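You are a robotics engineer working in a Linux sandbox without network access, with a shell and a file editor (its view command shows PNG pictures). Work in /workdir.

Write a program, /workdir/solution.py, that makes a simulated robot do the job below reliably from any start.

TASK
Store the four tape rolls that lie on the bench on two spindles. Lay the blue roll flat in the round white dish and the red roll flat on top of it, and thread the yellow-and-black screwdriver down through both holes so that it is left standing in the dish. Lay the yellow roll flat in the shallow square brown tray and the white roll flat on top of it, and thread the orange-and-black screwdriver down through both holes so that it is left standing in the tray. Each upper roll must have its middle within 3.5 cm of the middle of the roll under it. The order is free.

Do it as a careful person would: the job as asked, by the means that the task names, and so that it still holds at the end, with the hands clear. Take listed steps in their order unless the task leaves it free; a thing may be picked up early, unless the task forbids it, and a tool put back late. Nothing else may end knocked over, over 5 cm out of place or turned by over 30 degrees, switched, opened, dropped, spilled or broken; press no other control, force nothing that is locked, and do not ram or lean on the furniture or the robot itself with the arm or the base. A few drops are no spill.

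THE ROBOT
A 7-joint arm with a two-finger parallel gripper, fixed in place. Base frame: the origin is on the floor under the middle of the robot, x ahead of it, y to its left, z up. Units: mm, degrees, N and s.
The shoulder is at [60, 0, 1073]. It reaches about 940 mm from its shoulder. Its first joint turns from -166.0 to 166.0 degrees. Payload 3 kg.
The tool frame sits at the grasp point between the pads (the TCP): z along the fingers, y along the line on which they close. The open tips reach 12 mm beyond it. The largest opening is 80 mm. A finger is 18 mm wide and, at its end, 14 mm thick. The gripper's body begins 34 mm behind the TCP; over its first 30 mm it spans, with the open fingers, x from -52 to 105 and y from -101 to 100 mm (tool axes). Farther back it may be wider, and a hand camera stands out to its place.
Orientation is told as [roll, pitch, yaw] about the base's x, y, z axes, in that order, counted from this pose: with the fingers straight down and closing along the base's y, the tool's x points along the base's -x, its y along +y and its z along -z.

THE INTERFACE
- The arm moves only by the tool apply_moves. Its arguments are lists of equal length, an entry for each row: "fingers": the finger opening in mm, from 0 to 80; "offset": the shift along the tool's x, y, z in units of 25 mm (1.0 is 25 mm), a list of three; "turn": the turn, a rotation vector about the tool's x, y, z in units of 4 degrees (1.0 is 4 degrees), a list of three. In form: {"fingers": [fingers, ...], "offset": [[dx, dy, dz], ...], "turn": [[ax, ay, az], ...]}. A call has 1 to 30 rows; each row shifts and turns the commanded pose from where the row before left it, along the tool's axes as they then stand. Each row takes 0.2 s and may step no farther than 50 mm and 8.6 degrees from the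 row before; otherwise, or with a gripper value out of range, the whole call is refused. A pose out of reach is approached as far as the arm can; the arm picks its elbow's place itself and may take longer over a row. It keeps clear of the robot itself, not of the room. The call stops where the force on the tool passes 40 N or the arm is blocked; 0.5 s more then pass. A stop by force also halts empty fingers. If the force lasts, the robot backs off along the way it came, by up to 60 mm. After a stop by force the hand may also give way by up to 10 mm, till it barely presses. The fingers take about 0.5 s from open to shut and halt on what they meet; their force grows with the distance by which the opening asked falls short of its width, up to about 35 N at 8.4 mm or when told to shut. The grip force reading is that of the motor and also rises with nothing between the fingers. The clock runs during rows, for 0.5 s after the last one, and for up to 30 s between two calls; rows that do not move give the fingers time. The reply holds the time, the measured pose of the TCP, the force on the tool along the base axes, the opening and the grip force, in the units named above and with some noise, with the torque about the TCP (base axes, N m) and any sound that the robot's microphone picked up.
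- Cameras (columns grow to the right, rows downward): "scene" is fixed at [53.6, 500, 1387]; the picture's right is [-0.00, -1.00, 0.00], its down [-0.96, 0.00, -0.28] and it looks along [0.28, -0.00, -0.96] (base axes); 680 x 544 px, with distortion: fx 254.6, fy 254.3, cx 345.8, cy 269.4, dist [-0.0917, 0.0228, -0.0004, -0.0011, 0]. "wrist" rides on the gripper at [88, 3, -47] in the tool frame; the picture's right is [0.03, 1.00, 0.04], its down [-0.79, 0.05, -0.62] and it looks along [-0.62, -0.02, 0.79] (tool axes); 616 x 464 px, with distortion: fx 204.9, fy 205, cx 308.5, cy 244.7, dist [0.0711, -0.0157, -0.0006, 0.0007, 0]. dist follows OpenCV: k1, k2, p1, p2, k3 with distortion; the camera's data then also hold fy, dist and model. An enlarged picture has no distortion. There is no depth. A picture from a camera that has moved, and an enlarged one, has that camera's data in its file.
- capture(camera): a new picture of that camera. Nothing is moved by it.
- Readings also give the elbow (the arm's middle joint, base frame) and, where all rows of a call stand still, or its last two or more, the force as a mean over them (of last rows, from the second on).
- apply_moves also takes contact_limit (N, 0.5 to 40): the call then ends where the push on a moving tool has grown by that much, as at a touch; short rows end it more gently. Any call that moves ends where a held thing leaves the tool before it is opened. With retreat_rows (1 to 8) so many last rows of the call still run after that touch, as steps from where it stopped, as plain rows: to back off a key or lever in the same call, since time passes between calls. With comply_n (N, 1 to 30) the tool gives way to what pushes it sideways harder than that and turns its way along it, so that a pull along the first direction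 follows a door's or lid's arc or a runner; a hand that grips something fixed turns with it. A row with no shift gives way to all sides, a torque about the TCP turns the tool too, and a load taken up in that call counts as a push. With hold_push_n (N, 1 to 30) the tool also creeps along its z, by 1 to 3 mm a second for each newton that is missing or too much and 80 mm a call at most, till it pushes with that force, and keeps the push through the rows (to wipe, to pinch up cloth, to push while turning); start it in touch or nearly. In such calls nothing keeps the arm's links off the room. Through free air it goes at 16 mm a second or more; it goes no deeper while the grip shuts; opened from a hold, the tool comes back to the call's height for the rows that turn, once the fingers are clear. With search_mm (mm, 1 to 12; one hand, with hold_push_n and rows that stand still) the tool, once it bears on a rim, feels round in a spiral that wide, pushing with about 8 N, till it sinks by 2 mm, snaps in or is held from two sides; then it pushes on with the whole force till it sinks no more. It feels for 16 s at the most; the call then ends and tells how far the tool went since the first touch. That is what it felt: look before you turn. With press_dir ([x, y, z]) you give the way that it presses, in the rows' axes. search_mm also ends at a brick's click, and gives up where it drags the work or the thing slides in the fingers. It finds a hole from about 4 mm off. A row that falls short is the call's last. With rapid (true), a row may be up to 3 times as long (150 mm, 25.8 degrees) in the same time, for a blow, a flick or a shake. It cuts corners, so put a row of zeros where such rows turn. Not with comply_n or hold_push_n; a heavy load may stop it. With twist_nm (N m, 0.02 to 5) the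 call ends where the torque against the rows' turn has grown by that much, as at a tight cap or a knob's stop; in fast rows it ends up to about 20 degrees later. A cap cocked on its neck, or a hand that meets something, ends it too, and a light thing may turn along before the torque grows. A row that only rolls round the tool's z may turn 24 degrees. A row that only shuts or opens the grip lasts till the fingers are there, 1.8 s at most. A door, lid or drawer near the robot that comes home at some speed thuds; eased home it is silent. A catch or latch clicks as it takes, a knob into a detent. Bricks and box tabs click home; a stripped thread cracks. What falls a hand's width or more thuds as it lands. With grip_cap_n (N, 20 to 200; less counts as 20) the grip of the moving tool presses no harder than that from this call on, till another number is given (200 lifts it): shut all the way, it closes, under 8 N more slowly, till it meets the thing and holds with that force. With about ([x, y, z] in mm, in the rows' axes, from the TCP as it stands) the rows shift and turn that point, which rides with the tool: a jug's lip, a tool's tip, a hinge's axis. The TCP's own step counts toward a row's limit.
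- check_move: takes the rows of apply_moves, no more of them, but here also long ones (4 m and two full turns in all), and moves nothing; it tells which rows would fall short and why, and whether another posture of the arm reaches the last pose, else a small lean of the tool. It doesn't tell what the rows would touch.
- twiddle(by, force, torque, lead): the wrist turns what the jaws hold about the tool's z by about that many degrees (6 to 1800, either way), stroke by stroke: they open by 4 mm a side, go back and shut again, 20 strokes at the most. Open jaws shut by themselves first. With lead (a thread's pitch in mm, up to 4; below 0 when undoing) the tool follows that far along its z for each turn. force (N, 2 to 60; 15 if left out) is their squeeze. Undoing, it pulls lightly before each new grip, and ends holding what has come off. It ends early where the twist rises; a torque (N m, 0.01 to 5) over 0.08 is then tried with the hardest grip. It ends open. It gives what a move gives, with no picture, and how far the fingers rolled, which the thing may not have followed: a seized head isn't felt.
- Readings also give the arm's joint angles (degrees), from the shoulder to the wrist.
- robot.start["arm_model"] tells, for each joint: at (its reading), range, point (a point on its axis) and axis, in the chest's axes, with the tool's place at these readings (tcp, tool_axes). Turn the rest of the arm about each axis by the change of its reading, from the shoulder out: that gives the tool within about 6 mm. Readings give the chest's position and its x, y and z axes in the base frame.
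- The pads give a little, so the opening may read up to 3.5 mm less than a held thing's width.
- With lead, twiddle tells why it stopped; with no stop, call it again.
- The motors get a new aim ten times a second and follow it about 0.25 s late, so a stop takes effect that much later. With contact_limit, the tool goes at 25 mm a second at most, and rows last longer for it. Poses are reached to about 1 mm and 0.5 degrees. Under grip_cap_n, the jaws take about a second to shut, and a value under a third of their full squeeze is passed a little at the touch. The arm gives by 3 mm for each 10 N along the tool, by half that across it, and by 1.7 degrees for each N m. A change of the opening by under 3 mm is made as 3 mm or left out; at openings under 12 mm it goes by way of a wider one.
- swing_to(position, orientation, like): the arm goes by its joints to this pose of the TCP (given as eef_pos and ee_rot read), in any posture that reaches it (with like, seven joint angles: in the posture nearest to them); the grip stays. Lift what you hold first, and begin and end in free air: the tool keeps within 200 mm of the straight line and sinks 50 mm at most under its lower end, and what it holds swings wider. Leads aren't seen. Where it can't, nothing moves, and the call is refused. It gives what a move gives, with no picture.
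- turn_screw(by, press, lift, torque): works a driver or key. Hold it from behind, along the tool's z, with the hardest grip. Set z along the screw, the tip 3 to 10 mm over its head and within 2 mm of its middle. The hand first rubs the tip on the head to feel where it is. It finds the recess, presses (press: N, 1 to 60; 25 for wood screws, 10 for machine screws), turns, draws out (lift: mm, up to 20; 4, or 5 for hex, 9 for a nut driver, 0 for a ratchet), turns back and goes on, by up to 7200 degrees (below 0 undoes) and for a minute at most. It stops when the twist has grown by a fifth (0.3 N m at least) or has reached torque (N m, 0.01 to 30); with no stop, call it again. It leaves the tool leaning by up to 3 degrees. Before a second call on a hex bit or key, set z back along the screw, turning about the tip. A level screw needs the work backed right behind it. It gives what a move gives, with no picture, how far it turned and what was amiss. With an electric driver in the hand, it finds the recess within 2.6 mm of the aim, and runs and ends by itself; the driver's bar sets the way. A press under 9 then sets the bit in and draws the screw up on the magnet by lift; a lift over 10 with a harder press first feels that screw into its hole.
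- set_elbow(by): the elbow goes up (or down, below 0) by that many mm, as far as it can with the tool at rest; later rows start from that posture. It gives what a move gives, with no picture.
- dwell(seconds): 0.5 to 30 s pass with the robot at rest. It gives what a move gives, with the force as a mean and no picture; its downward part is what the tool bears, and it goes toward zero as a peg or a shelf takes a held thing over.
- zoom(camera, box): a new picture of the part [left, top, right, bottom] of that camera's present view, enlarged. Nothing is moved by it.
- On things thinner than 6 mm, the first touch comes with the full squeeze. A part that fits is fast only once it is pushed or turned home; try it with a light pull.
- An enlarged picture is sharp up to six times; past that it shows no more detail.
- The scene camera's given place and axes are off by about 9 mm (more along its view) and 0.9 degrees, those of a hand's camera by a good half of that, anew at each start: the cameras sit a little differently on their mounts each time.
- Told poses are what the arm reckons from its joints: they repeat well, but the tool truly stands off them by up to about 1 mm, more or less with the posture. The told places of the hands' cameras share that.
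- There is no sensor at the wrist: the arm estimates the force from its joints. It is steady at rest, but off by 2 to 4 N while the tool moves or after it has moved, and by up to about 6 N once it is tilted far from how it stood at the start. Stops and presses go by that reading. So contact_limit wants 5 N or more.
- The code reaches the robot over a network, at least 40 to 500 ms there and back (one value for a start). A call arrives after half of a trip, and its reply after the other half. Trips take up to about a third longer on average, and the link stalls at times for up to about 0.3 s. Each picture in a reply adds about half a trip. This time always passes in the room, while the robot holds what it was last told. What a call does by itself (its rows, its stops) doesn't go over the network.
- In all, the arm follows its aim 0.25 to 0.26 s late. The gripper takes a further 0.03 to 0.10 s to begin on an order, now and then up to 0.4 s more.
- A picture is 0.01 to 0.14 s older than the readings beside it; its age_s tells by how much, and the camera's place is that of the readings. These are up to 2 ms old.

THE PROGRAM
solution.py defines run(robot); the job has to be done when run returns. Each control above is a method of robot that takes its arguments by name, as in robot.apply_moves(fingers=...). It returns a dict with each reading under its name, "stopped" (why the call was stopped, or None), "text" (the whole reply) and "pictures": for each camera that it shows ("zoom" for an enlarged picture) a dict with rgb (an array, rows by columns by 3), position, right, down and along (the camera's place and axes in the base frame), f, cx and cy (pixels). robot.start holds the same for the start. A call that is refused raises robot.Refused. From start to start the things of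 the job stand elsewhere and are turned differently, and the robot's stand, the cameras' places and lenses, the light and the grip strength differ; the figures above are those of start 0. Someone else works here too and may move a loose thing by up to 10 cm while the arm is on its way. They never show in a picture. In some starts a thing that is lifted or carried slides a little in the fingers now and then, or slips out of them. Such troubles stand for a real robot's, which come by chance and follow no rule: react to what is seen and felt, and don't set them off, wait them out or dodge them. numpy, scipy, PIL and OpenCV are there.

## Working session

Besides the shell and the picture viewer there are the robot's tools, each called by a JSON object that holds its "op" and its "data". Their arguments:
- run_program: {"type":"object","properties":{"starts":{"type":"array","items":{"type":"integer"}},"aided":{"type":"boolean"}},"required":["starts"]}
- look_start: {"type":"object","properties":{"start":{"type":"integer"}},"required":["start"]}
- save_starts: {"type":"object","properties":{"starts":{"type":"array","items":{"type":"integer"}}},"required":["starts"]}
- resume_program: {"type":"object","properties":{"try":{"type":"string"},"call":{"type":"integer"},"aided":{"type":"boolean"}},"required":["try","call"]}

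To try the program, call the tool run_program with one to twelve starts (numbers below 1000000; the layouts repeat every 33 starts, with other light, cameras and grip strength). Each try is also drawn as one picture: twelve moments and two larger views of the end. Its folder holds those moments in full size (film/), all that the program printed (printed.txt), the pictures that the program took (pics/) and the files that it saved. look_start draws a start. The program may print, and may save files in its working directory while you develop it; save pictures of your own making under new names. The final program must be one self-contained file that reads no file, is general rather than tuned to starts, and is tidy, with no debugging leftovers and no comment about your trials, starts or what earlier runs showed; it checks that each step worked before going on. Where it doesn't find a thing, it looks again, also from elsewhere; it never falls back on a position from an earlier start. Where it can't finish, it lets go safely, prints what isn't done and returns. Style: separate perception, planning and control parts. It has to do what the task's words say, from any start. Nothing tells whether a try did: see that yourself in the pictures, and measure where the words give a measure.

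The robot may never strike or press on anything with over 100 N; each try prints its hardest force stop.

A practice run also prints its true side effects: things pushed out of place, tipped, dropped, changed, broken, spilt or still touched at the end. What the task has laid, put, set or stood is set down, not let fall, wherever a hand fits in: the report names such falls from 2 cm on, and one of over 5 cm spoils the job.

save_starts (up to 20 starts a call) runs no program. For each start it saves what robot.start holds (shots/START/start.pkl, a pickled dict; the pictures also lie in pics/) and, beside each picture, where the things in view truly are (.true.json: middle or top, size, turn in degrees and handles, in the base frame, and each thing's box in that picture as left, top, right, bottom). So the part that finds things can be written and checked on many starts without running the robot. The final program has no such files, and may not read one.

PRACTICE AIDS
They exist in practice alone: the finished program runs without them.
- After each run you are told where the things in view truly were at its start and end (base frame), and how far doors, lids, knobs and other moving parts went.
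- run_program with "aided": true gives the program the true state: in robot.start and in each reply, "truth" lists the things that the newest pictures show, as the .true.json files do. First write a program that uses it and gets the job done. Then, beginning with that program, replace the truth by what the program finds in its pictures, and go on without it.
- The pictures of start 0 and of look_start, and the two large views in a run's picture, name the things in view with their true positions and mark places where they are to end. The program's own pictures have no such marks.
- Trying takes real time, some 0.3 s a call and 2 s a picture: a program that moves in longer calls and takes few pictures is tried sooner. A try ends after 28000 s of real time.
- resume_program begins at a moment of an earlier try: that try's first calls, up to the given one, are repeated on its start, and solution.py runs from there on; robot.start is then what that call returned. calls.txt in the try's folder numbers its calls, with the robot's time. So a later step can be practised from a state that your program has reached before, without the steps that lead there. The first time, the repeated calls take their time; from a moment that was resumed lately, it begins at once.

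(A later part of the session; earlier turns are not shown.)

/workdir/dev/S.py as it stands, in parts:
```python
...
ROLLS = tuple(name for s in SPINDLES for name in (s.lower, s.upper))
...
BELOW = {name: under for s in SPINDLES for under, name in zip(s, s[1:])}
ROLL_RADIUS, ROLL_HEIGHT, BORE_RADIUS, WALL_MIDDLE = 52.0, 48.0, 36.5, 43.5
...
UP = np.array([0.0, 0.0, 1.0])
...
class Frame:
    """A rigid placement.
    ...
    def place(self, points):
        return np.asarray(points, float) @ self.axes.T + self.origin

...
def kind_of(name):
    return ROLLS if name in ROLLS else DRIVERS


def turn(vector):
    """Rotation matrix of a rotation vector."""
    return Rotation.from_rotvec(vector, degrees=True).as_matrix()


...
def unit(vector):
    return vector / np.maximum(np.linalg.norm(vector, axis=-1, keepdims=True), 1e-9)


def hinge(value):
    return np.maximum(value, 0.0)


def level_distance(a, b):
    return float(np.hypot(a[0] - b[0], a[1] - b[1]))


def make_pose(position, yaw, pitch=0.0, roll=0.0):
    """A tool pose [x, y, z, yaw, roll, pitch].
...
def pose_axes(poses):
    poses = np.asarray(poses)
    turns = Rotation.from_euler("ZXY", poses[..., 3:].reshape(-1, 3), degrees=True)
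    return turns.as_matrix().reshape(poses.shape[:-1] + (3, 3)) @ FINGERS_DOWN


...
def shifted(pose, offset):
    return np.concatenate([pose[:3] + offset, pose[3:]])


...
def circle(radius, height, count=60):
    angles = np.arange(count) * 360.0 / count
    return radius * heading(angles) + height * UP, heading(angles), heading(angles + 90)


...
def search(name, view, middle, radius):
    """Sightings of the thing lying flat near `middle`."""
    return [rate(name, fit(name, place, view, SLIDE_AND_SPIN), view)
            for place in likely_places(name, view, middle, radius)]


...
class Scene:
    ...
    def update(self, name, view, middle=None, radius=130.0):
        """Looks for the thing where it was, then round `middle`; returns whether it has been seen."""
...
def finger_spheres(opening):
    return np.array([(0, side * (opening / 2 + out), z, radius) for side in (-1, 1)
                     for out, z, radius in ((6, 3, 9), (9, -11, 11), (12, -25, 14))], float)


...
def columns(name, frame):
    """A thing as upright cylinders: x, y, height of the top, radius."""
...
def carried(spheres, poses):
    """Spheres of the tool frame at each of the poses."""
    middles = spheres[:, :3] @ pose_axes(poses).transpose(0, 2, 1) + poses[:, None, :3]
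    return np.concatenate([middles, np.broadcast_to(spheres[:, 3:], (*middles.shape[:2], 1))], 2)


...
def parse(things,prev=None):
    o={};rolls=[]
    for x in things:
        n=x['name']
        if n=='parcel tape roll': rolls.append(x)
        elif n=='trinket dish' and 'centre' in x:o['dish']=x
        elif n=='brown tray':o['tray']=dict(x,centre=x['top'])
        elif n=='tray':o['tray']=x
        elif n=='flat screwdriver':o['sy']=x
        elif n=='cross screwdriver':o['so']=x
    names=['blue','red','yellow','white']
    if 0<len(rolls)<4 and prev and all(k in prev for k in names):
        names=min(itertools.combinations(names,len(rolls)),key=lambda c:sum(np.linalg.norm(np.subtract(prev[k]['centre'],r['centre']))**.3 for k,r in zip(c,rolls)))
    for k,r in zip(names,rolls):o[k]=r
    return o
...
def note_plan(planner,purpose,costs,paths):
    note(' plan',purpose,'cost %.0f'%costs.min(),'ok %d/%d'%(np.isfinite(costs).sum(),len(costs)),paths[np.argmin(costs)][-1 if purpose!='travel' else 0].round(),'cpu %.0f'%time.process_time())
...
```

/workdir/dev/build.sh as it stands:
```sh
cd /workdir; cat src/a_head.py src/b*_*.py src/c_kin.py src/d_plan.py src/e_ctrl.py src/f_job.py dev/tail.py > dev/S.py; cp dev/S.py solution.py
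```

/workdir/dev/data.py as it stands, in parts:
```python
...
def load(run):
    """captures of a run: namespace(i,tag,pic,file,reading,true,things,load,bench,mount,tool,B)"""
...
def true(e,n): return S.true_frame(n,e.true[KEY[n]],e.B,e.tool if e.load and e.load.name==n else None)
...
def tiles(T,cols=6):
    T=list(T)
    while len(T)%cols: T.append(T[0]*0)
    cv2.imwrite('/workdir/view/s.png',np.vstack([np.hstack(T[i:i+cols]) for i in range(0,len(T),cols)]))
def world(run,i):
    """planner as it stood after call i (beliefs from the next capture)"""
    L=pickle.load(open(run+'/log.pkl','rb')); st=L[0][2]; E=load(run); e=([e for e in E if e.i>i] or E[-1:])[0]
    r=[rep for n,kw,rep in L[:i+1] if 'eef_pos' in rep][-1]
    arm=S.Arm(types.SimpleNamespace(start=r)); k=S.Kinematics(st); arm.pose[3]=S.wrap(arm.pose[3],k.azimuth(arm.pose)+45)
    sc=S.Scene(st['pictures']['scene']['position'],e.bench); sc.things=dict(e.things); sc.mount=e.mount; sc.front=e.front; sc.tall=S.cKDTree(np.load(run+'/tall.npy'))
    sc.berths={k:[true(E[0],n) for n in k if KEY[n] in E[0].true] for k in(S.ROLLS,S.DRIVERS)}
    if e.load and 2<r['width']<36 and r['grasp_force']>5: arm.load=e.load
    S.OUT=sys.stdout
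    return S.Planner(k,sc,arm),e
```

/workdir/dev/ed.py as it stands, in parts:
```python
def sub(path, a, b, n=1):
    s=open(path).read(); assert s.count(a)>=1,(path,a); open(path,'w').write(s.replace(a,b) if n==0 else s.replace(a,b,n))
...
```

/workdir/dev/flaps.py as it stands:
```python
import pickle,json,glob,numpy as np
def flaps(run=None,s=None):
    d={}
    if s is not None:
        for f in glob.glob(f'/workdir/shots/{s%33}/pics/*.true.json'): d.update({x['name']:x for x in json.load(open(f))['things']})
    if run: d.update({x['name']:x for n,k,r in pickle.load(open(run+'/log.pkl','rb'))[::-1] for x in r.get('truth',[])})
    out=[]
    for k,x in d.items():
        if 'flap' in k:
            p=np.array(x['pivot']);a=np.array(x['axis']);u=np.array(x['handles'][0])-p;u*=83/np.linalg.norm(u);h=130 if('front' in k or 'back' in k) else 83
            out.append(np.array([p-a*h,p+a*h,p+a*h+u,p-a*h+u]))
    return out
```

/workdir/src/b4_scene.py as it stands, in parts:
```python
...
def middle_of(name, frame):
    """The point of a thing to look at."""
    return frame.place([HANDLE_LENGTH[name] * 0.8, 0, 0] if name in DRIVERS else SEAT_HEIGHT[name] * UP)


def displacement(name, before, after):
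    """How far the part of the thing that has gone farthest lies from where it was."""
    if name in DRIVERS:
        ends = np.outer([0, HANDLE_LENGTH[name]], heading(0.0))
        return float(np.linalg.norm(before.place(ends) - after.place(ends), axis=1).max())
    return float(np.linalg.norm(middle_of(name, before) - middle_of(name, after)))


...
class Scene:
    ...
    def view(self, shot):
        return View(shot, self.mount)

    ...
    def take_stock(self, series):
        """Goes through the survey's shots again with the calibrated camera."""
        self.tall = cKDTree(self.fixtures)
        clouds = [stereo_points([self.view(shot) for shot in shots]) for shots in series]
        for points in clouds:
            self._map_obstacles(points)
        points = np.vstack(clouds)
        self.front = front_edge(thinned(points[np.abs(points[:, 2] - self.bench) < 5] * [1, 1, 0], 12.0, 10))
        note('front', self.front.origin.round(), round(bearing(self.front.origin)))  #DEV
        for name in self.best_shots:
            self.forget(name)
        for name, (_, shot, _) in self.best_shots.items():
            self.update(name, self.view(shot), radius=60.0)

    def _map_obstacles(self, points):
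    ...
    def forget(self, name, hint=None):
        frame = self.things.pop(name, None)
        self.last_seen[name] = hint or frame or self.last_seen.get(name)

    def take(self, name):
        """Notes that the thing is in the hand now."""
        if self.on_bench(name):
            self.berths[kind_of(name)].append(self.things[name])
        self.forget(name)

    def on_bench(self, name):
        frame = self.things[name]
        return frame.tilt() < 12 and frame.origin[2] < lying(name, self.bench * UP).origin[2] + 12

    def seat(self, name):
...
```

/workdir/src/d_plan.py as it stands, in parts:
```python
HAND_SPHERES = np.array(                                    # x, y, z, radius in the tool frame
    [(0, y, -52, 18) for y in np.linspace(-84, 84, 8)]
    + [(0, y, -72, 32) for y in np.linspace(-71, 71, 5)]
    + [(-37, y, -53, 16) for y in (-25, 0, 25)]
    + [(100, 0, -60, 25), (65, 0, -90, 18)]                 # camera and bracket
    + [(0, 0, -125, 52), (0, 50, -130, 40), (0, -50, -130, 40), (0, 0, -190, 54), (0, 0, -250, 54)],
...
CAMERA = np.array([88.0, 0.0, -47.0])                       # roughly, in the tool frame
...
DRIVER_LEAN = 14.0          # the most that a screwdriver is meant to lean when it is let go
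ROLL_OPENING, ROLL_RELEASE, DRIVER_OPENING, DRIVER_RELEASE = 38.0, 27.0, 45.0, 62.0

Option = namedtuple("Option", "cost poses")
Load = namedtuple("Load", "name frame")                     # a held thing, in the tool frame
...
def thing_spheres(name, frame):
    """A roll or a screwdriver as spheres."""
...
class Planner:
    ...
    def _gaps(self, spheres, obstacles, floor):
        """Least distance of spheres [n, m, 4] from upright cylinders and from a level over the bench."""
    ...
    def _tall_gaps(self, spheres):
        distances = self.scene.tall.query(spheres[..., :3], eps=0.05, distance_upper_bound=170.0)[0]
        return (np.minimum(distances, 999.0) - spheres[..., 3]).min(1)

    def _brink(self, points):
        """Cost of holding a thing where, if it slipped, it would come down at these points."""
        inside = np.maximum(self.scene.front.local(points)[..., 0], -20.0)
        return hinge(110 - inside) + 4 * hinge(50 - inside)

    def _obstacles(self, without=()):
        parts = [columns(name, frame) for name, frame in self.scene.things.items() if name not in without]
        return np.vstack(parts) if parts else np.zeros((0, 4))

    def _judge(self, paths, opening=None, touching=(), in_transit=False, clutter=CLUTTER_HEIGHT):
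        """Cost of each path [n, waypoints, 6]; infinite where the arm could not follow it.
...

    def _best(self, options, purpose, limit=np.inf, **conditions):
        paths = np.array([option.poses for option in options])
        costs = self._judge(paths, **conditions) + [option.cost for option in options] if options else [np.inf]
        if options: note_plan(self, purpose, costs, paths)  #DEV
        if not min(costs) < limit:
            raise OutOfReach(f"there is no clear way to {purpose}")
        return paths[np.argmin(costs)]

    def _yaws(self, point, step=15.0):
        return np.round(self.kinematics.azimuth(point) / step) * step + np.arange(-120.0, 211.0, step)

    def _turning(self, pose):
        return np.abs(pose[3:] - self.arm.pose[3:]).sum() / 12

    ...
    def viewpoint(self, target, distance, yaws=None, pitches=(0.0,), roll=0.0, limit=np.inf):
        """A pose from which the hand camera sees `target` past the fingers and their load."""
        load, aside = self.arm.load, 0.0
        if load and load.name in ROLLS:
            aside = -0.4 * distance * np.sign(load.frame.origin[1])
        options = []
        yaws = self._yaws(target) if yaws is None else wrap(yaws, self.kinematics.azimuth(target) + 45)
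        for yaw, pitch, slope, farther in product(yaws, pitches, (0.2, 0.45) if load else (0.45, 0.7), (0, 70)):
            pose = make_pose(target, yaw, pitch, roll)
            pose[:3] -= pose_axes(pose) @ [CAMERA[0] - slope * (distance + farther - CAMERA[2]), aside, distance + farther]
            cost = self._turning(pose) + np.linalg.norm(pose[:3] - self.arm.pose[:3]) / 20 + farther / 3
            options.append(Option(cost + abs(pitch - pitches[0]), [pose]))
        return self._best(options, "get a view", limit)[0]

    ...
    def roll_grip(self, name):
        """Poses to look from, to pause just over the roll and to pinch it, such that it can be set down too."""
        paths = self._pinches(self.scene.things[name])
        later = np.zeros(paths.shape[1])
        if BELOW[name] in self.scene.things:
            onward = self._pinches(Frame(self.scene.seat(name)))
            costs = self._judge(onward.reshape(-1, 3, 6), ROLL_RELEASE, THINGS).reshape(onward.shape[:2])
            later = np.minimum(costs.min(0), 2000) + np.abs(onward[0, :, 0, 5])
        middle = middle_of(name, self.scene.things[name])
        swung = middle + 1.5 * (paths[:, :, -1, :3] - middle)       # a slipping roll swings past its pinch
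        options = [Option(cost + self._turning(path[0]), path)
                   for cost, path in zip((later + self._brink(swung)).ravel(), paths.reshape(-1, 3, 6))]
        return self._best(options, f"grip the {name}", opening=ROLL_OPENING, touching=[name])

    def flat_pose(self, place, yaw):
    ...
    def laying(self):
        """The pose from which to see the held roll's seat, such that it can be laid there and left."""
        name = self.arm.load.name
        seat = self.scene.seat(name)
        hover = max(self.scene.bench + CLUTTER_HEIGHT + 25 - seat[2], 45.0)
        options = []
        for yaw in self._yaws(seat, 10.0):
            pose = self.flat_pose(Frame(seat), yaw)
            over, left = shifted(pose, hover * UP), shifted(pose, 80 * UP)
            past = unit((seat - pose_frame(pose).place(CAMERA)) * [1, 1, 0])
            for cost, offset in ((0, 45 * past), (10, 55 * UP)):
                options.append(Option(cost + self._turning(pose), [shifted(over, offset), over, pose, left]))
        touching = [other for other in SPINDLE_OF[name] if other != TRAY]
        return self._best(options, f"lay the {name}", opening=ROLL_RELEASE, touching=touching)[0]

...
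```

```bash
cd /workdir && ls runs/018_start27 runs/018_start27/film | head -40; grep -n "STEP\|SETBACK\|plan grip" runs/018_start27/dev.txt | head -40; sed -n '/STEP white roll 1/,+30p' runs/018_start27/dev.txt | cut -c1-170
```

```text
runs/018_start27:
calls.txt
dev.txt
film
film.png
log.pkl
pics
printed.txt
solution.py
tall.npy

runs/018_start27/film:
00_0s.png
01_46s.png
02_111s.png
03_159s.png
04_232s.png
05_376s.png
06_533s.png
07_828s.png
08_973s.png
09_1140s.png
10_1408s.png
11_1587s.png
39:43 STEP blue roll 1
43:46  plan grip the blue roll cost 71 ok 221/230 [663. 246. 846.  75.   0.   0.] cpu 28
50:50  plan grip the blue roll cost 101 ok 170/230 [723. 304. 846.  75.   0.   0.] cpu 29
65:66 STEP yellow roll 1
66:66  plan grip the yellow roll cost 75 ok 227/230 [267. 627. 846.  15.   0.   0.] cpu 32
80:82 STEP red roll 1
81:82  plan grip the red roll cost 69 ok 228/230 [707. 194. 846.   0.   0.   0.] cpu 35
96:98 STEP white roll 1
97:98  plan grip the white roll cost 1270 ok 3/230 [721. 391. 846. -60.   0.  24.] cpu 38
107:104  plan grip the white roll cost 1286 ok 4/230 [721. 390. 846. -60.   0.  24.] cpu 40
117:110  plan grip the white roll cost 1292 ok 4/230 [721. 390. 846. -60.   0.  24.] cpu 43
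127:116  plan grip the white roll cost 1281 ok 4/230 [722. 391. 846. -60.   0.  24.] cpu 45
137:122  plan grip the white roll cost 1282 ok 4/230 [722. 391. 846. -60.   0.  24.] cpu 48
147:128  plan grip the white roll cost 1282 ok 4/230 [797. 390. 846. 240.   0.  24.] cpu 51
157:136 SETBACK the white roll does not stay where it is [ 700.  325. 1059.   56.    0.  -15.]
158:137 STEP white roll 2
162:140  plan grip the white roll cost 1241 ok 3/230 [722. 392. 846. -60.   0.  24.] cpu 54
172:146  plan grip the white roll cost 1287 ok 4/230 [721. 390. 846. -60.   0.  24.] cpu 57
182:152  plan grip the white roll cost 1284 ok 4/230 [721. 391. 846. -60.   0.  24.] cpu 60
192:158  plan grip the white roll cost 1283 ok 4/230 [722. 391. 846. -60.   0.  24.] cpu 64
202:164  plan grip the white roll cost 1282 ok 3/230 [722. 391. 846. -60.   0.  24.] cpu 67
212:170  plan grip the white roll cost 1282 ok 3/230 [722. 391. 846. -60.   0.  24.] cpu 70
222:176 SETBACK the white roll does not stay where it is [ 724.  312. 1060.   70.    0.  -15.]
223:177 STEP white roll 3
227:180  plan grip the white roll cost 1269 ok 4/230 [721. 390. 846. -60.   0.  24.] cpu 73
237:186  plan grip the white roll cost 1287 ok 4/230 [717. 401. 846. -75.   0.  24.] cpu 76
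247:192  plan grip the white roll cost 1284 ok 4/230 [722. 391. 846. -60.   0.  24.] cpu 79
257:198  plan grip the white roll cost 1282 ok 4/230 [721. 391. 846. -60.   0.  24.] cpu 82
267:204  plan grip the white roll cost 1281 ok 3/230 [722. 391. 846. -60.   0.  24.] cpu 85
277:210  plan grip the white roll cost 1280 ok 3/230 [797. 391. 846. 240.   0.  24.] cpu 87
287:218 SETBACK the white roll does not stay where it is [ 699.  325. 1057.   55.    0.  -15.]
288:219 STEP white roll 4
292:222  plan grip the white roll cost 1236 ok 3/230 [722. 392. 846. -60.   0.  24.] cpu 90
302:228  plan grip the white roll cost 1285 ok 4/230 [721. 391. 846. -60.   0.  24.] cpu 93
312:234  plan grip the white roll cost 1286 ok 4/230 [721. 390. 846. -60.   0.  24.] cpu 96
322:240  plan grip the white roll cost 1280 ok 4/230 [722. 391. 846. -60.   0.  24.] cpu 99
332:246  plan grip the white roll cost 1285 ok 4/230 [797. 390. 846. 240.   0.  24.] cpu 102
342:254  plan grip the white roll cost 1251 ok 3/230 [722. 392. 846. -60.   0.  24.] cpu 105
352:260 SETBACK the white roll does not stay where it is [ 700.  327. 1060.   56.    0.  -15.]
353:261 STEP white roll 5
98 STEP white roll 1
98  plan grip the white roll cost 1270 ok 3/230 [721. 391. 846. -60.   0.  24.] cpu 38
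98  plan travel cost 522 ok 69/81 [488. 387. 999.  40.  -0.  -0.] cpu 38
100  again white roll 0.0 0.88 4.5 best None
100  seen white roll NONE
100  plan get a view cost 26 ok 21/36 [ 710.  435. 1073.  -24.    0.  -15.] cpu 38
100  plan travel cost 252 ok 62/81 [ 608.  307. 1263.  -60.    0.   24.] cpu 39
102  seen white roll NONE
102  plan get a view cost 14 ok 21/36 [ 723.  313. 1059.   71.    0.  -15.] cpu 39
102  plan travel cost 17 ok 74/81 [ 711.  434. 1074.  -24.    0.  -15.] cpu 39
104  seen white roll 0.97 1.00 [759. 412. 812.] err [-0.8 -0.8  0.6] tilt 0.0/0
104  plan grip the white roll cost 1286 ok 4/230 [721. 390. 846. -60.   0.  24.] cpu 40
104  plan travel cost 503 ok 59/81 [ 670.  288. 1060.   71.   -0.  -15.] cpu 41
106  again white roll 0.0 0.89 9.6 best None
106  seen white roll NONE
106  plan get a view cost 26 ok 21/36 [ 711.  434. 1073.  -24.    0.  -15.] cpu 41
106  plan travel cost 253 ok 62/81 [ 608.  306. 1263.  -60.   -0.   24.] cpu 41
108  seen white roll NONE
108  plan get a view cost 14 ok 21/36 [ 724.  313. 1059.   71.    0.  -15.] cpu 42
108  plan travel cost 17 ok 75/81 [ 710.  433. 1073.  -25.    0.  -15.] cpu 42
110  seen white roll 0.96 1.00 [759. 412. 812.] err [-1.1 -1.   0.6] tilt 0.0/0
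110  plan grip the white roll cost 1292 ok 4/230 [721. 390. 846. -60.   0.  24.] cpu 43
110  plan travel cost 498 ok 59/81 [ 670.  288. 1058.    5.    0.    5.] cpu 43
112  again white roll 0.0 0.83 12.4 best None
112  seen white roll NONE
112  plan get a view cost 26 ok 21/36 [ 710.  434. 1073.  -24.    0.  -15.] cpu 44
112  plan travel cost 245 ok 62/81 [ 609.  307. 1263.  -60.    0.   24.] cpu 44
114  seen white roll NONE
114  plan get a view cost 14 ok 21/36 [ 724.  312. 1059.   71.    0.  -15.] cpu 44
114  plan travel cost 18 ok 75/81 [ 710.  434. 1073.  -25.    0.  -15.] cpu 45
116  seen white roll 0.96 1.00 [759. 412. 812.] err [-0.7 -0.6  0.6] tilt 0.0/0
472 STEP white roll 10
472  plan straighten the arm cost 0 ok 15/15 [ 546.  247. 1043.   27.    0.    0.] cpu 202
474 untwist [-97.7  -2.1 124.1 121.3   2.3  57.6  -1.8] [ 546.  247. 1043.   27.    0.   -0.]
475 untwisted [ 12.6   1.3  14.4 121.3  -0.3  57.3   0.2] [ 546.  247. 1042.   27.   -0.   -0.]
475  plan grip the white roll cost 1239 ok 3/230 [722. 392. 846. -60.   0.  24.] cpu 202
475  plan travel cost 546 ok 65/81 [ 493.  220. 1042.   27.   -0.   -0.] cpu 203
477  again white roll 0.04 0.85 0.9 best None
477  seen white roll NONE
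477  plan get a view cost 26 ok 20/36 [ 711.  436. 1073.  -24.    0.  -15.] cpu 203
477  plan travel cost 252 ok 61/81 [ 609.  308. 1263.  -60.   -0.   24.] cpu 203
479  seen white roll NONE
479  plan get a view cost 14 ok 20/36 [ 725.  314. 1059.   71.    0.  -15.] cpu 204
479  plan travel cost 18 ok 74/81 [ 710.  436. 1072.  -24.   -0.  -15.] cpu 204
481  seen white roll 0.94 1.00 [759. 412. 812.] err [-0.8 -0.9  0.6] tilt 0.0/0
481  plan grip the white roll cost 1286 ok 4/230 [722. 390. 846. -60.   0.  24.] cpu 205
481  plan travel cost 501 ok 59/81 [ 670.  288. 1060.    5.    0.    4.] cpu 206
483  again white roll 0.04 0.87 1.1 best None
483  seen white roll NONE
483  plan get a view cost 26 ok 21/36 [ 711.  434. 1073.  -24.    0.  -15.] cpu 206
483  plan travel cost 244 ok 62/81 [ 609.  307. 1263.  -60.    0.   24.] cpu 207
485  seen white roll NONE
485  plan get a view cost 14 ok 21/36 [ 724.  312. 1059.   71.    0.  -15.] cpu 207
485  plan travel cost 18 ok 74/81 [ 711.  434. 1072.  -25.   -0.  -15.] cpu 207
487  seen white roll 0.96 1.00 [759. 413. 812.] err [-0.9 -0.5  0.6] tilt 0.0/0
487  plan grip the white roll cost 1282 ok 4/230 [721. 391. 846. -60.   0.  24.] cpu 208
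487  plan travel cost 512 ok 59/81 [ 670.  287. 1059.    5.    0.    5.] cpu 209
489  again white roll 0.04 0.89 0.5 best None
489  seen white roll NONE
489  plan get a view cost 26 ok 21/36 [ 711.  435. 1073.  -24.    0.  -15.] cpu 209
489  plan travel cost 241 ok 62/81 [ 610.  306. 1263.  -60.    0.   24.] cpu 210
491  seen white roll NONE
```

```bash
cd /workdir && cat > /tmp/a.py <<'E'
from data import *
run='/workdir/runs/018_start27'; E=load(run)
T=[cv2.imread(e.file) for e in E if e.i in (100,102,104)]
f=cv2.imread(run+'/film/00_0s.png'); print(f.shape)
f=cv2.resize(f,(616,464))
cv2.imwrite('/workdir/view/s.png',np.vstack([np.hstack(T[:2]),np.hstack([T[2],f])]))
E
PYTHONPATH=dev python3 /tmp/a.py
```

```text
Traceback (most recent call last):
  File "/tmp/a.py", line 1, in <module>
    from data import *
  File "/workdir/dev/data.py", line 2, in <module>
    import cv2,numpy as np,S
ModuleNotFoundError: No module named 'cv2'
```

View /workdir/view/s.png

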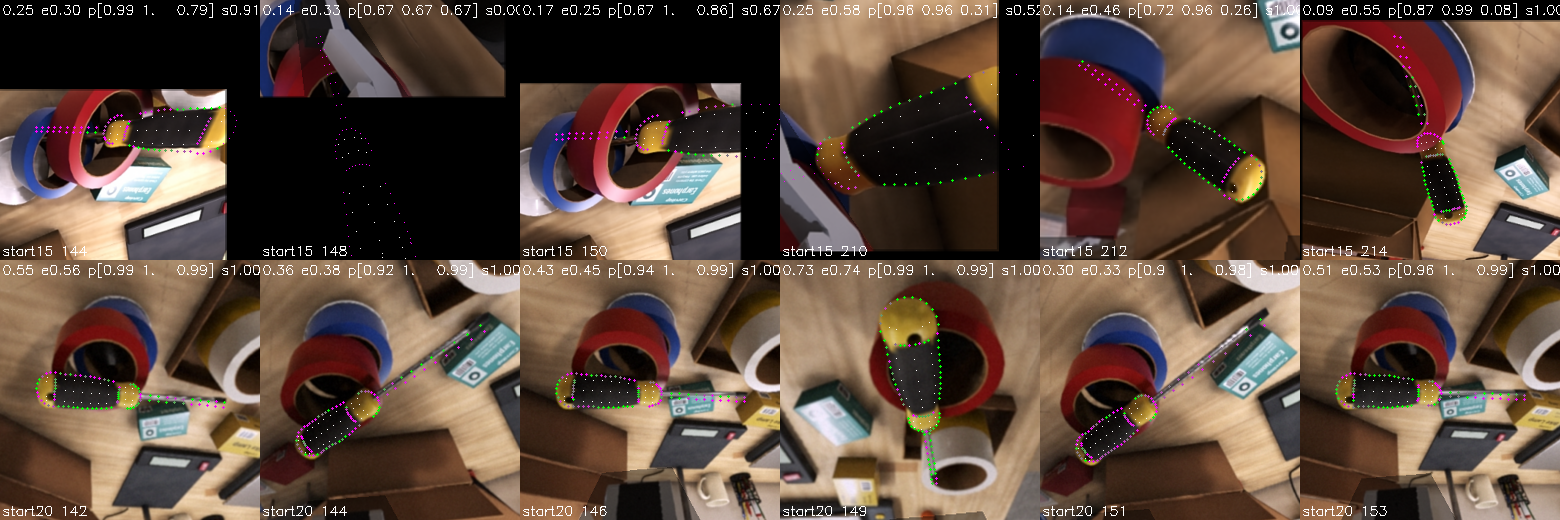

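```bash
cd /workdir && echo $PYTHONPATH; cat > dev/py <<'E'
#!/bin/sh
PYTHONPATH=$PYTHONPATH:/workdir/dev exec python3 "$@"
E
chmod +x dev/py; dev/py /tmp/a.py
```

```text
(400, 640, 3)
```

View /workdir/view/s.png

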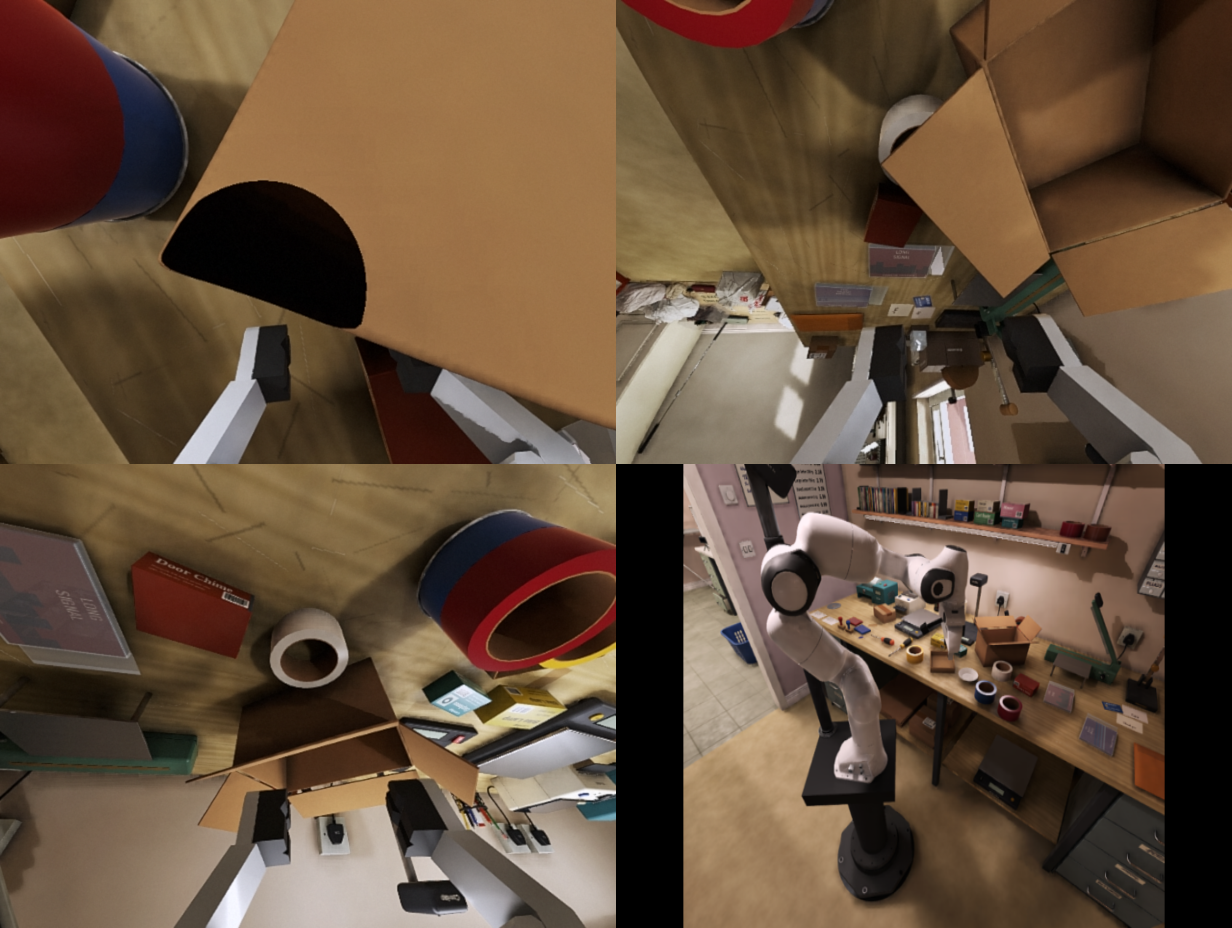

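```bash
cd /workdir && cat > /tmp/a.py <<'E'
from data import *
from flaps import flaps
import json,os
rows=[]
for d in sorted(glob.glob('/workdir/shots/*'),key=lambda d:int(d.split('/')[-1])):
    s=int(d.split('/')[-1]); th=[];D={}
    for f in sorted(glob.glob(d+'/pics/*.true.json')):
        t=json.load(open(f))['things']; D.update({x['name']:x for x in t})
        if sum(x['name']=='parcel tape roll' for x in t)==4: th=t
    T=S.parse(th)
    if 'white' not in T: print(s,'no'); continue
    o=[]
    for k,x in D.items():
        if 'flap' in k:
            p=np.array(x['pivot']);a=np.array(x['axis']);u=np.array(x['handles'][0])-p;u*=83/np.linalg.norm(u);h=130 if('front' in k or 'back' in k) else 83
            n=S.unit(u*[1,1,0])
            for key in('white','dish','tray','red','blue','yellow'):
                if key not in T: continue
                c=np.array(T[key]['centre']); B=T['white']['centre'][2]-24
                dist=(c-p-u)@n; lat=abs((c-p)@a)-h
                if dist<75 and lat<60 and (c-p)@n>0: o.append('%s %s d%.0f lat%.0f h%.0f'%(key,k[:14],dist,lat,(p+u)[2]-B))
    print(s,o)
E
dev/py /tmp/a.py
```

```text
0 []
1 []
2 []
3 []
4 []
5 []
6 []
7 []
8 []
9 []
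10 []
11 []
12 []
13 []
14 ['white order carton f d41 lat-16 h190']
15 []
16 []
17 []
18 []
19 []
20 []
21 []
22 []
23 []
24 []
25 []
26 []
27 []
28 []
29 []
30 []
31 []
32 []
52 []
85 []
```

```bash
cd /workdir && cat > /tmp/a.py <<'E'
from data import *
from flaps import flaps
import json,os,re
for run in sorted(glob.glob('/workdir/runs/01[1-8]_start*'),key=lambda r:int(r.split('start')[1])):
    if not os.path.exists(run+'/log.pkl'): continue
    L=pickle.load(open(run+'/log.pkl','rb')); T=S.parse(L[0][2].get('truth',[]))
    if 'white' not in T: continue
    o=[]
    for q in flaps(run):
        a=S.unit(q[1]-q[0]); h=np.linalg.norm(q[1]-q[0])/2; p=(q[0]+q[1])/2; u=q[3]-q[0]; n=S.unit(u*[1,1,0])
        for key in('white','dish','tray','red','blue','yellow'):
            c=np.array(T[key]['centre']); B=T['white']['centre'][2]-24
            dist=(c-p-u)@n; lat=abs((c-p)@a)-h
            if dist<75 and lat<60 and (c-p)@n>0: o.append('%s d%.0f lat%.0f h%.0f'%(key,dist,lat,(p+u)[2]-B))
    c=re.findall(r'plan grip the white roll cost (\d+)',open(run+'/dev.txt').read())[:1]
    print(run[-11:],c,o)
E
dev/py /tmp/a.py
```

```text
/011_start0 ['65'] []
/012_start1 ['172'] ['white d64 lat-76 h175']
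/012_start2 ['636'] ['white d19 lat-44 h170', 'dish d61 lat-61 h170']
/012_start3 ['258'] []
/012_start4 ['79'] []
/015_start4 ['82'] []
/015_start5 ['262'] ['white d35 lat11 h150']
/012_start5 ['397'] ['white d35 lat11 h150']
/015_start6 ['49'] []
/012_start6 ['48'] []
/012_start7 ['879'] ['dish d42 lat34 h177', 'white d19 lat-20 h160']
/015_start7 ['863'] ['dish d42 lat34 h177', 'white d19 lat-20 h160']
/015_start8 ['331'] ['white d38 lat-100 h197', 'dish d42 lat-6 h197']
/012_start8 [] ['white d38 lat-100 h197', 'dish d42 lat-6 h197']
/015_start9 ['90'] []
015_start10 ['201'] ['white d19 lat45 h194']
015_start11 ['48'] []
016_start12 ['64'] []
016_start13 ['87'] []
016_start14 ['229'] ['white d41 lat-16 h190']
016_start15 ['225'] ['white d62 lat-96 h181']
016_start16 ['63'] []
016_start17 ['181'] ['white d39 lat33 h189']
016_start18 ['533'] ['white d39 lat-101 h161']
016_start19 ['1011'] ['white d15 lat-24 h147']
016_start20 ['80'] []
018_start20 ['77'] []
016_start21 ['170'] ['white d72 lat-95 h144']
018_start22 ['249'] ['white d35 lat-37 h192']
018_start23 ['79'] []
018_start24 ['137'] []
018_start25 ['605'] ['white d16 lat6 h144']
018_start26 ['283'] ['white d45 lat-84 h178']
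018_start27 ['1270'] ['white d3 lat-77 h161']
018_start28 ['193'] []
018_start29 ['152'] ['white d50 lat-17 h191']
018_start30 ['320'] ['white d22 lat-25 h185']
018_start31 ['159'] []
018_start32 ['271'] ['white d41 lat-2 h152']
```

```bash
cd /workdir && cat > dev/top.py <<'E'
from data import *
from flaps import flaps
def top(run,things=None,poses=(),size=500,k=0.85,centre=None,extra=None):
    E=load(run); e=E[0]; T=things or {n:true(e,n) for n in S.THINGS}
    c=(centre if centre is not None else true(e,'white roll').origin)[:2]; im=np.full((size,size,3),60,np.uint8)
    u=lambda p:(int(size/2-(p[1]-c[1])*k),int(size/2-(p[0]-c[0])*k))
    tall=np.load(run+'/tall.npy')
    for p in tall: cv2.circle(im,u(p),1,(0,int(np.clip(p[2]-e.B,0,255)),0),-1)
    col={'blue':(255,80,0),'red':(0,0,255),'yellow':(0,255,255),'white':(255,255,255),'brown':(30,90,150),'orange':(0,128,255)}
    for n,f in T.items():
        for x in S.columns(n,f): cv2.circle(im,u(x),max(int(x[3]*k),1),col[n.split()[0]] if n!=S.DISH else (160,160,160),1 if n==S.DISH else 2)
    for q in flaps(run): cv2.polylines(im,[np.array([u(p) for p in q])],True,(200,120,255),1)
    L=pickle.load(open(run+'/log.pkl','rb'))
    for x in L[0][2].get('truth',[]):
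        if 'size' in x and 'centre' in x and x['name'] not in('parcel tape roll','trinket dish') and 'screwd' not in x['name'] and 'flap' not in x['name']:
            f=S.Frame(x['centre'],S.turn([0,0,x.get('yaw',0)])); s=np.array(x['size'])/2
            if max(s[:2])<200:
                cv2.polylines(im,[np.array([u(f.place([a*s[0],b*s[1],0])) for a,b in((1,1),(1,-1),(-1,-1),(-1,1))])],True,(200,200,120),1); cv2.putText(im,'%d'%(2*s[2]),u(f.origin),0,.4,(200,200,120))
    fr=E[-1].front
    if fr: cv2.line(im,u(fr.place([0,-2000,0])),u(fr.place([0,2000,0])),(120,120,120))
    for pose,op in poses:
        for s in S.carried(np.vstack([S.HAND_SPHERES,S.finger_spheres(op)]),pose[None])[0]: cv2.circle(im,u(s),int(s[3]*k),(255,200,200),1)
    cv2.putText(im,run[-11:],(3,15),0,.5,(255,255,255))
    return im
E
cat > /tmp/a.py <<'E'
from top import *
tiles([top('/workdir/runs/'+r) for r in '012_start2 015_start7 016_start19 018_start25 018_start27 016_start18'.split()],3)
E
dev/py /tmp/a.py
```

```text
(no output)
```

View /workdir/view/s.png

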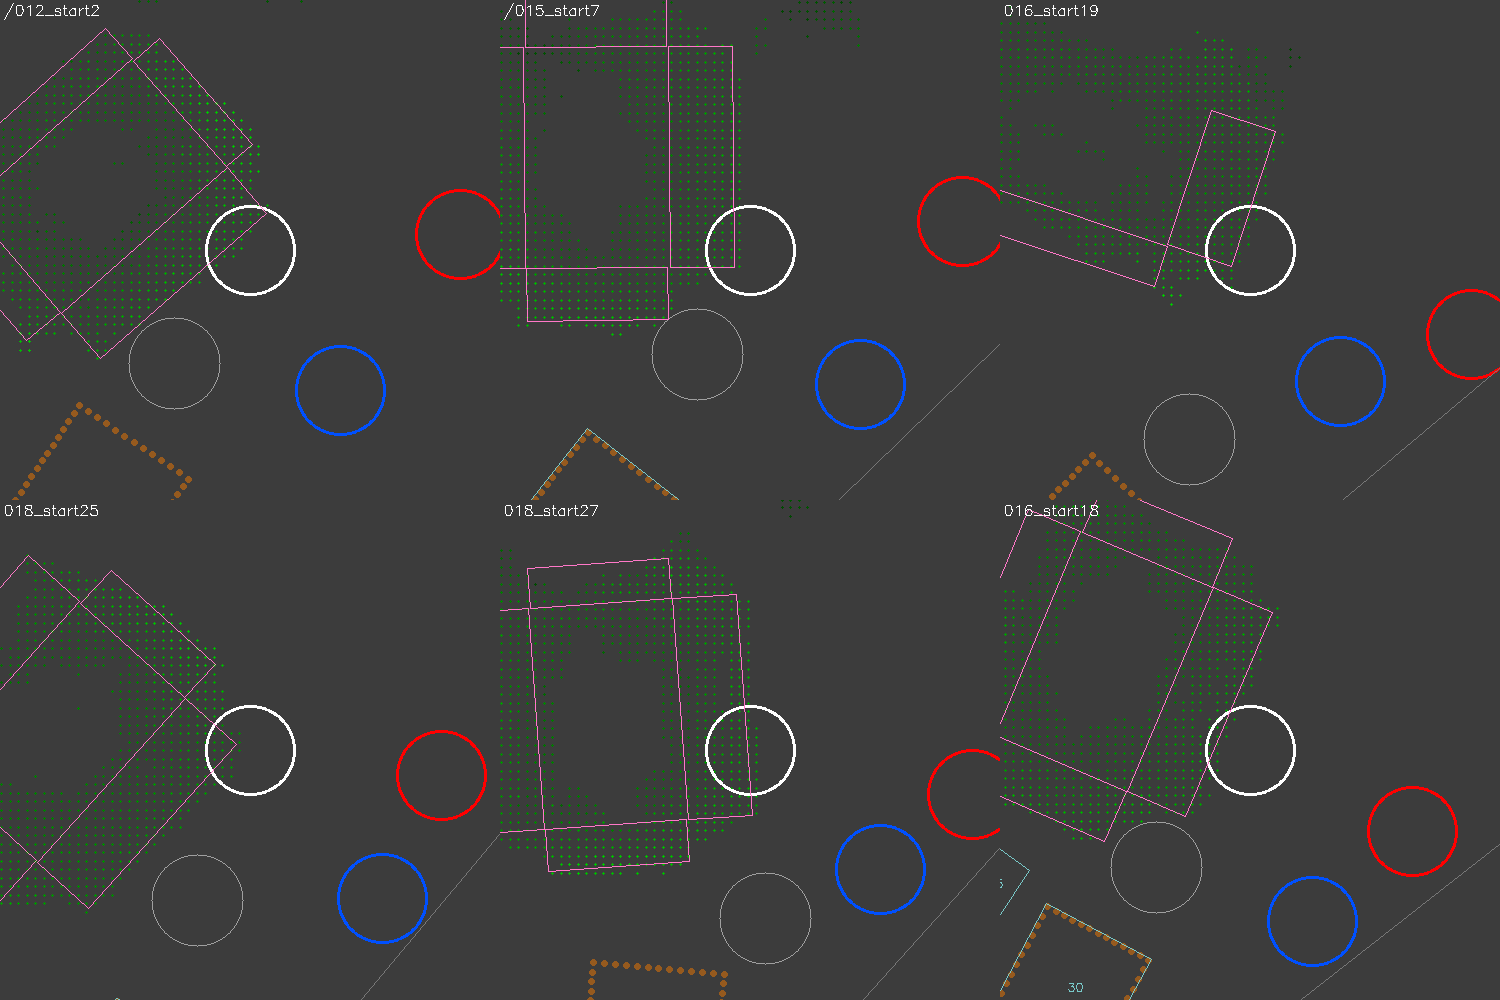

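```bash
cd /workdir && cat dev/ed.py && cp -r src /tmp/src_018 && cat > /tmp/e.py <<'E'
from ed import *
P='src/d_plan.py'
sub(P,'''ROLL_OPENING, ROLL_RELEASE, DRIVER_OPENING, DRIVER_RELEASE = 38.0, 27.0, 45.0, 62.0
''','''ROLL_OPENING, ROLL_RELEASE, DRIVER_OPENING, DRIVER_RELEASE = 38.0, 27.0, 45.0, 62.0
TUG_LENGTH = 60.0           # by which a roll is drawn out from under an obstacle
''')
sub(P,'''    def _brink(self, points):''','''    def _hidden(self, poses, target):
        """Cost of having tall obstacles between the camera at these poses and `target`."""
        eyes = carried(np.append(CAMERA, 0.0)[None], np.asarray(poses))
        cones = eyes + np.linspace(0.1, 0.9, 9)[:, None] * (np.append(target, BORE_RADIUS) - eyes)
        return 8 * hinge(10 - self._tall_gaps(cones))

    def leeway(self, poses):
        """How far the hand stays from tall obstacles at these poses."""
        return self._tall_gaps(carried(HAND_SPHERES, poses)).min()

    def _brink(self, points):''')
sub(P,'''    def _best(self, options, purpose, limit=np.inf, **conditions):
        paths = np.array([option.poses for option in options])
        costs = self._judge(paths, **conditions) + [option.cost for option in options] if options else [np.inf]
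        if options: note_plan(self, purpose, costs, paths)  #DEV
''','''    def _best(self, options, purpose, limit=np.inf, seeing=None, **conditions):
        """The poses of the option that costs least; the point `seeing` should be in view from its first."""
        paths = np.array([option.poses for option in options])
        costs = self._judge(paths, **conditions) + [option.cost for option in options] if options else [np.inf]
        if seeing is not None:
            costs += self._hidden(paths[:, 0], seeing)
        if options: note_plan(self, purpose, costs, paths)  #DEV
''')
sub(P,'''return self._best(options, "get a view", limit)[0]''','''return self._best(options, "get a view", limit, seeing=target)[0]''')
sub(P,'''        return self._best(options, f"grip the {name}", opening=ROLL_OPENING, touching=[name])
''','''        return self._best(options, f"grip the {name}", seeing=middle, opening=ROLL_OPENING, touching=[name])

    def roll_tug(self, name):
        """Poses to look from, over and in the roll's bore with shut fingers, drawn towards a berth, and raised."""
        middle = middle_of(name, self.scene.things[name])
        ways = [unit((berth.origin - middle) * [1, 1, 0]) for berth in self.scene.berths[ROLLS]
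                if level_distance(berth.origin, middle) > TUG_LENGTH / 2] or [-self.scene.front.axes[:, 0]]
        drawn = np.array([thing_spheres(name, Frame(TUG_LENGTH * way) @ self.scene.things[name]) for way in ways])
        crowding = 5 * hinge(10 - self._gaps(drawn, self._obstacles([name]), -50))
        way = ways[np.argmin(crowding - self._tall_gaps(drawn + [0, 0, 110, 0]))]
        hook = middle + 12 * way - 4 * UP
        options = []
        for yaw, pitch, roll in product(self._yaws(middle), (0, -10, -18, 15, 30), (0, -15, 15)):
            hooked = make_pose(hook, yaw, pitch, roll)
            back, pulled = -pose_axes(hooked)[:, 2], shifted(hooked, (TUG_LENGTH + 11) * way)
            above = shifted(hooked, 30 * back)
            options.append(Option(self._turning(hooked) + abs(roll),
                                  [shifted(above, 45 * back + 20 * way), above, hooked, pulled,
                                   shifted(pulled, 30 * back - 16 * way)]))
        return self._best(options, f"draw out the {name}", seeing=middle, opening=0.0, touching=[name])
''')
sub(P,'''        return self._best(options, f"lay the {name}", opening=ROLL_RELEASE, touching=touching)[0]''','''        return self._best(options, f"lay the {name}", seeing=seat, opening=ROLL_RELEASE, touching=touching)[0]''')
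sub('src/b4_scene.py','''            self.update(name, self.view(shot), radius=60.0)
''','''            if self.update(name, self.view(shot), radius=60.0):
                self._note_berth(name)
''')
sub('src/b4_scene.py','''    def take(self, name):
        """Notes that the thing is in the hand now."""
        if self.on_bench(name):
            self.berths[kind_of(name)].append(self.things[name])
        self.forget(name)
''','''    def take(self, name):
        """Notes that the thing is in the hand now."""
        self._note_berth(name)
        self.forget(name)

    def _note_berth(self, name):
        if name in BELOW and self.on_bench(name):
            frame, berths = self.things[name], self.berths[kind_of(name)]
            berths[:] = [berth for berth in berths if displacement(name, berth, frame) > 20] + [frame]
''')
E
dev/py /tmp/e.py; sh dev/build.sh
cat > dev/t_tug.py <<'E'
from top import *
import re,os
def truegap(run,poses):
    P=np.vstack([q[0]+a*(q[1]-q[0])+b*(q[3]-q[0]) for q in flaps(run) for a in np.linspace(0,1,50) for b in np.linspace(0,1,16)])
    s=S.carried(S.HAND_SPHERES,poses); return (S.cKDTree(P).query(s[...,:3])[0]-s[...,3]).min()
T=[]
for r in sys.argv[1:]:
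    run='/workdir/runs/'+r; i=int(re.search(r'(\d+) STEP red roll 1',open(run+'/dev.txt').read()).group(1))
    p,e=world(run,i); S.OUT=None; n='white roll'
    g=p.roll_grip(n); t=p.roll_tug(n); o=[r,'grip',g[-1].round()[3:],'%.0f true %.0f'%(p.leeway(g),truegap(run,g)),'| tug',t[2].round()[3:],'%.0f true %.0f'%(p.leeway(t),truegap(run,t))]
    T.append(top(run,dict(p.scene.things),[(t[2],0)]))
    w=S.unit(t[3,:3]-t[2,:3]); p.scene.things[n]=S.Frame(60*w)@p.scene.things[n]; g=p.roll_grip(n)
    print(*o,'| after %.0f'%p.leeway(g))
tiles(T[:6],3)
E
dev/py dev/t_tug.py 012_start2 015_start7 016_start19 018_start25 018_start27 016_start18 015_start5 015_start8 018_start30 018_start26 018_start32 018_start22 012_start3
```

```text
def sub(path, a, b, n=1):
    s=open(path).read(); assert s.count(a)>=1,(path,a); open(path,'w').write(s.replace(a,b) if n==0 else s.replace(a,b,n))
def between(path,a,b,new):
    s=open(path).read(); i=s.index(a); j=s.index(b,i); open(path,'w').write(s[:i]+new+s[j:])Traceback (most recent call last):
  File "/workdir/dev/t_tug.py", line 10, in <module>
    g=p.roll_grip(n); t=p.roll_tug(n); o=[r,'grip',g[-1].round()[3:],'%.0f true %.0f'%(p.leeway(g),truegap(run,g)),'| tug',t[2].round()[3:],'%.0f true %.0f'%(p.leeway(t),truegap(run,t))]
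  File "/workdir/dev/S.py", line 1152, in roll_grip
    for cost, path in zip((later + self._brink(swung)).ravel(), paths.reshape(-1, 3, 6))]
                                   ~~~~~~~~~~~^^^^^^^
  File "/workdir/dev/S.py", line 1005, in _brink
    inside = np.maximum(self.scene.front.local(points)[..., 0], -20.0)
                        ^^^^^^^^^^^^^^^^^^^^^^
AttributeError: 'NoneType' object has no attribute 'local'
```

View /workdir/view/s.png

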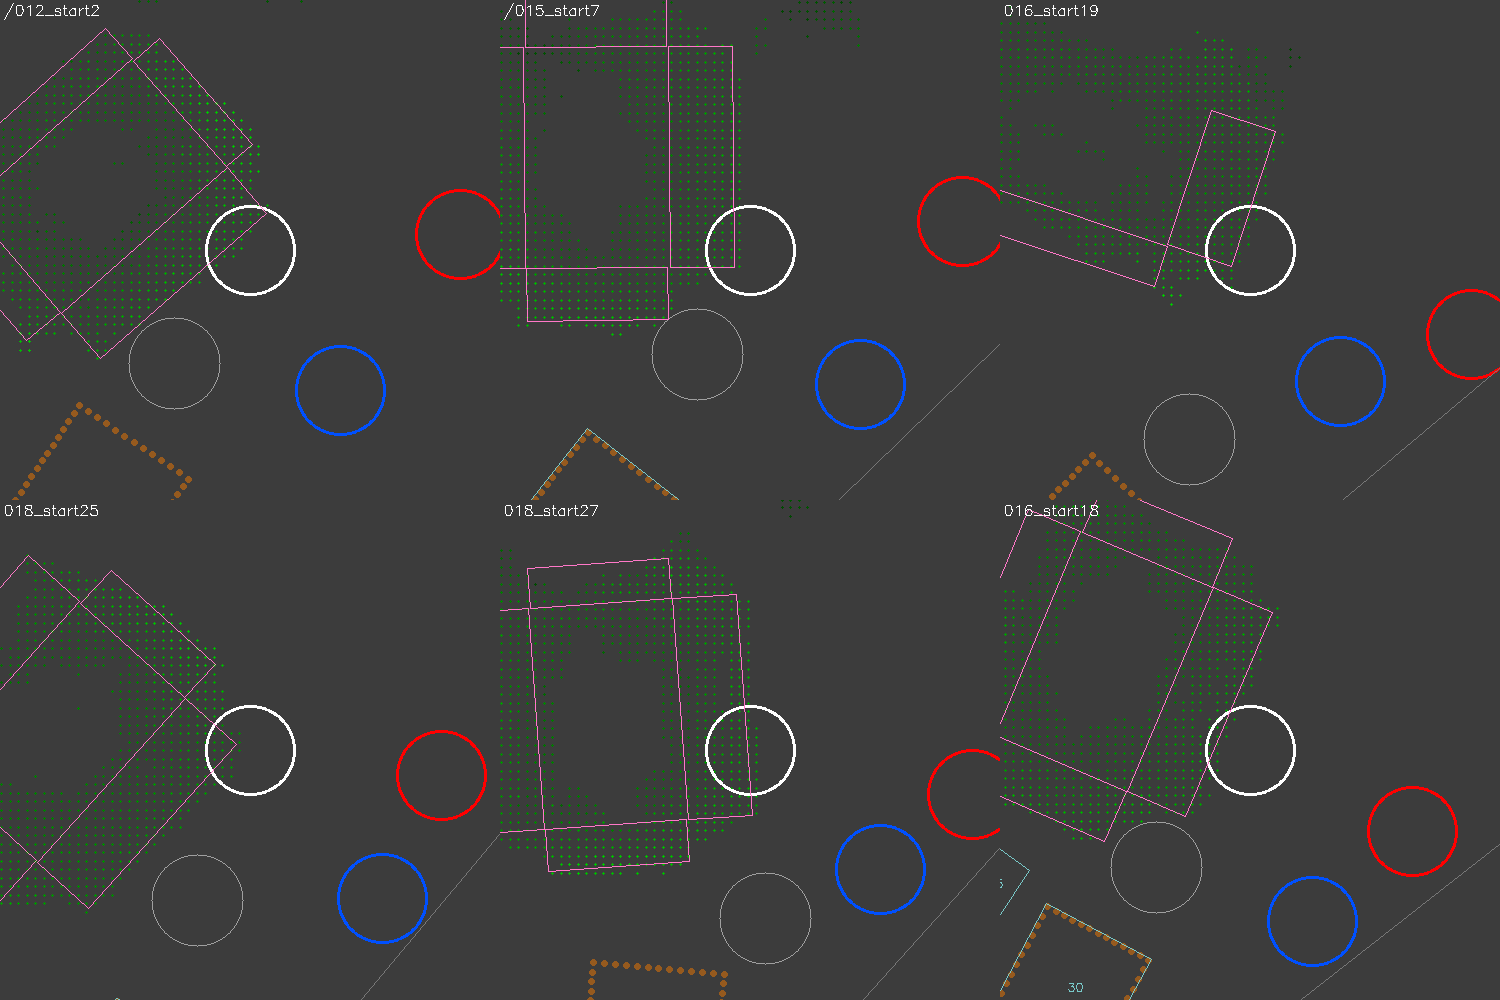

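```bash
cd /workdir && dev/py dev/t_tug.py 015_start7 016_start19 018_start25 018_start27 016_start18 015_start5 015_start8 018_start30 018_start26 018_start32 018_start22
```

```text
015_start7 grip [-75.   0.  24.] -1 true 15 | tug [ 75.   0. -18.] 2 true 13 | after 32
016_start19 grip [ 90.   0. -14.] -17 true -8 | tug [ 60.   0. -18.] -1 true 1 | after 34
018_start25 grip [-60.   0.  24.] -2 true 10 | tug [-45.  15.  30.] 9 true 21 | after 36
018_start27 grip [-60.   0.  24.] -19 true -13 | tug [105. -15. -18.] -9 true 6 | after 19
016_start18 grip [90.  0. -8.] 2 true 11 | tug [ 75.   0. -10.] 13 true 22 | after 40
015_start5 grip [135.   0.  24.] 15 true 28 | tug [-15.   0. -10.] 15 true 18 | after 55
015_start8 grip [210.   0.  24.] 13 true 16 | tug [105. -15. -10.] 18 true 27 | after 35
018_start30 grip [180.   0.  24.] 15 true 11 | tug [-90.  15.  30.] 14 true 10 | after 31
018_start26 grip [105.   0.  -8.] 11 true 17 | tug [ 90. -15. -10.] 25 true 35 | after 51
018_start32 grip [-60.   0.  24.] 14 true 22 | tug [ 90.   0. -10.] 11 true 20 | after 45
018_start22 grip [180.   0.  24.] 13 true 17 | tug [ 30.  15. -10.] 22 true 25 | after 40
```

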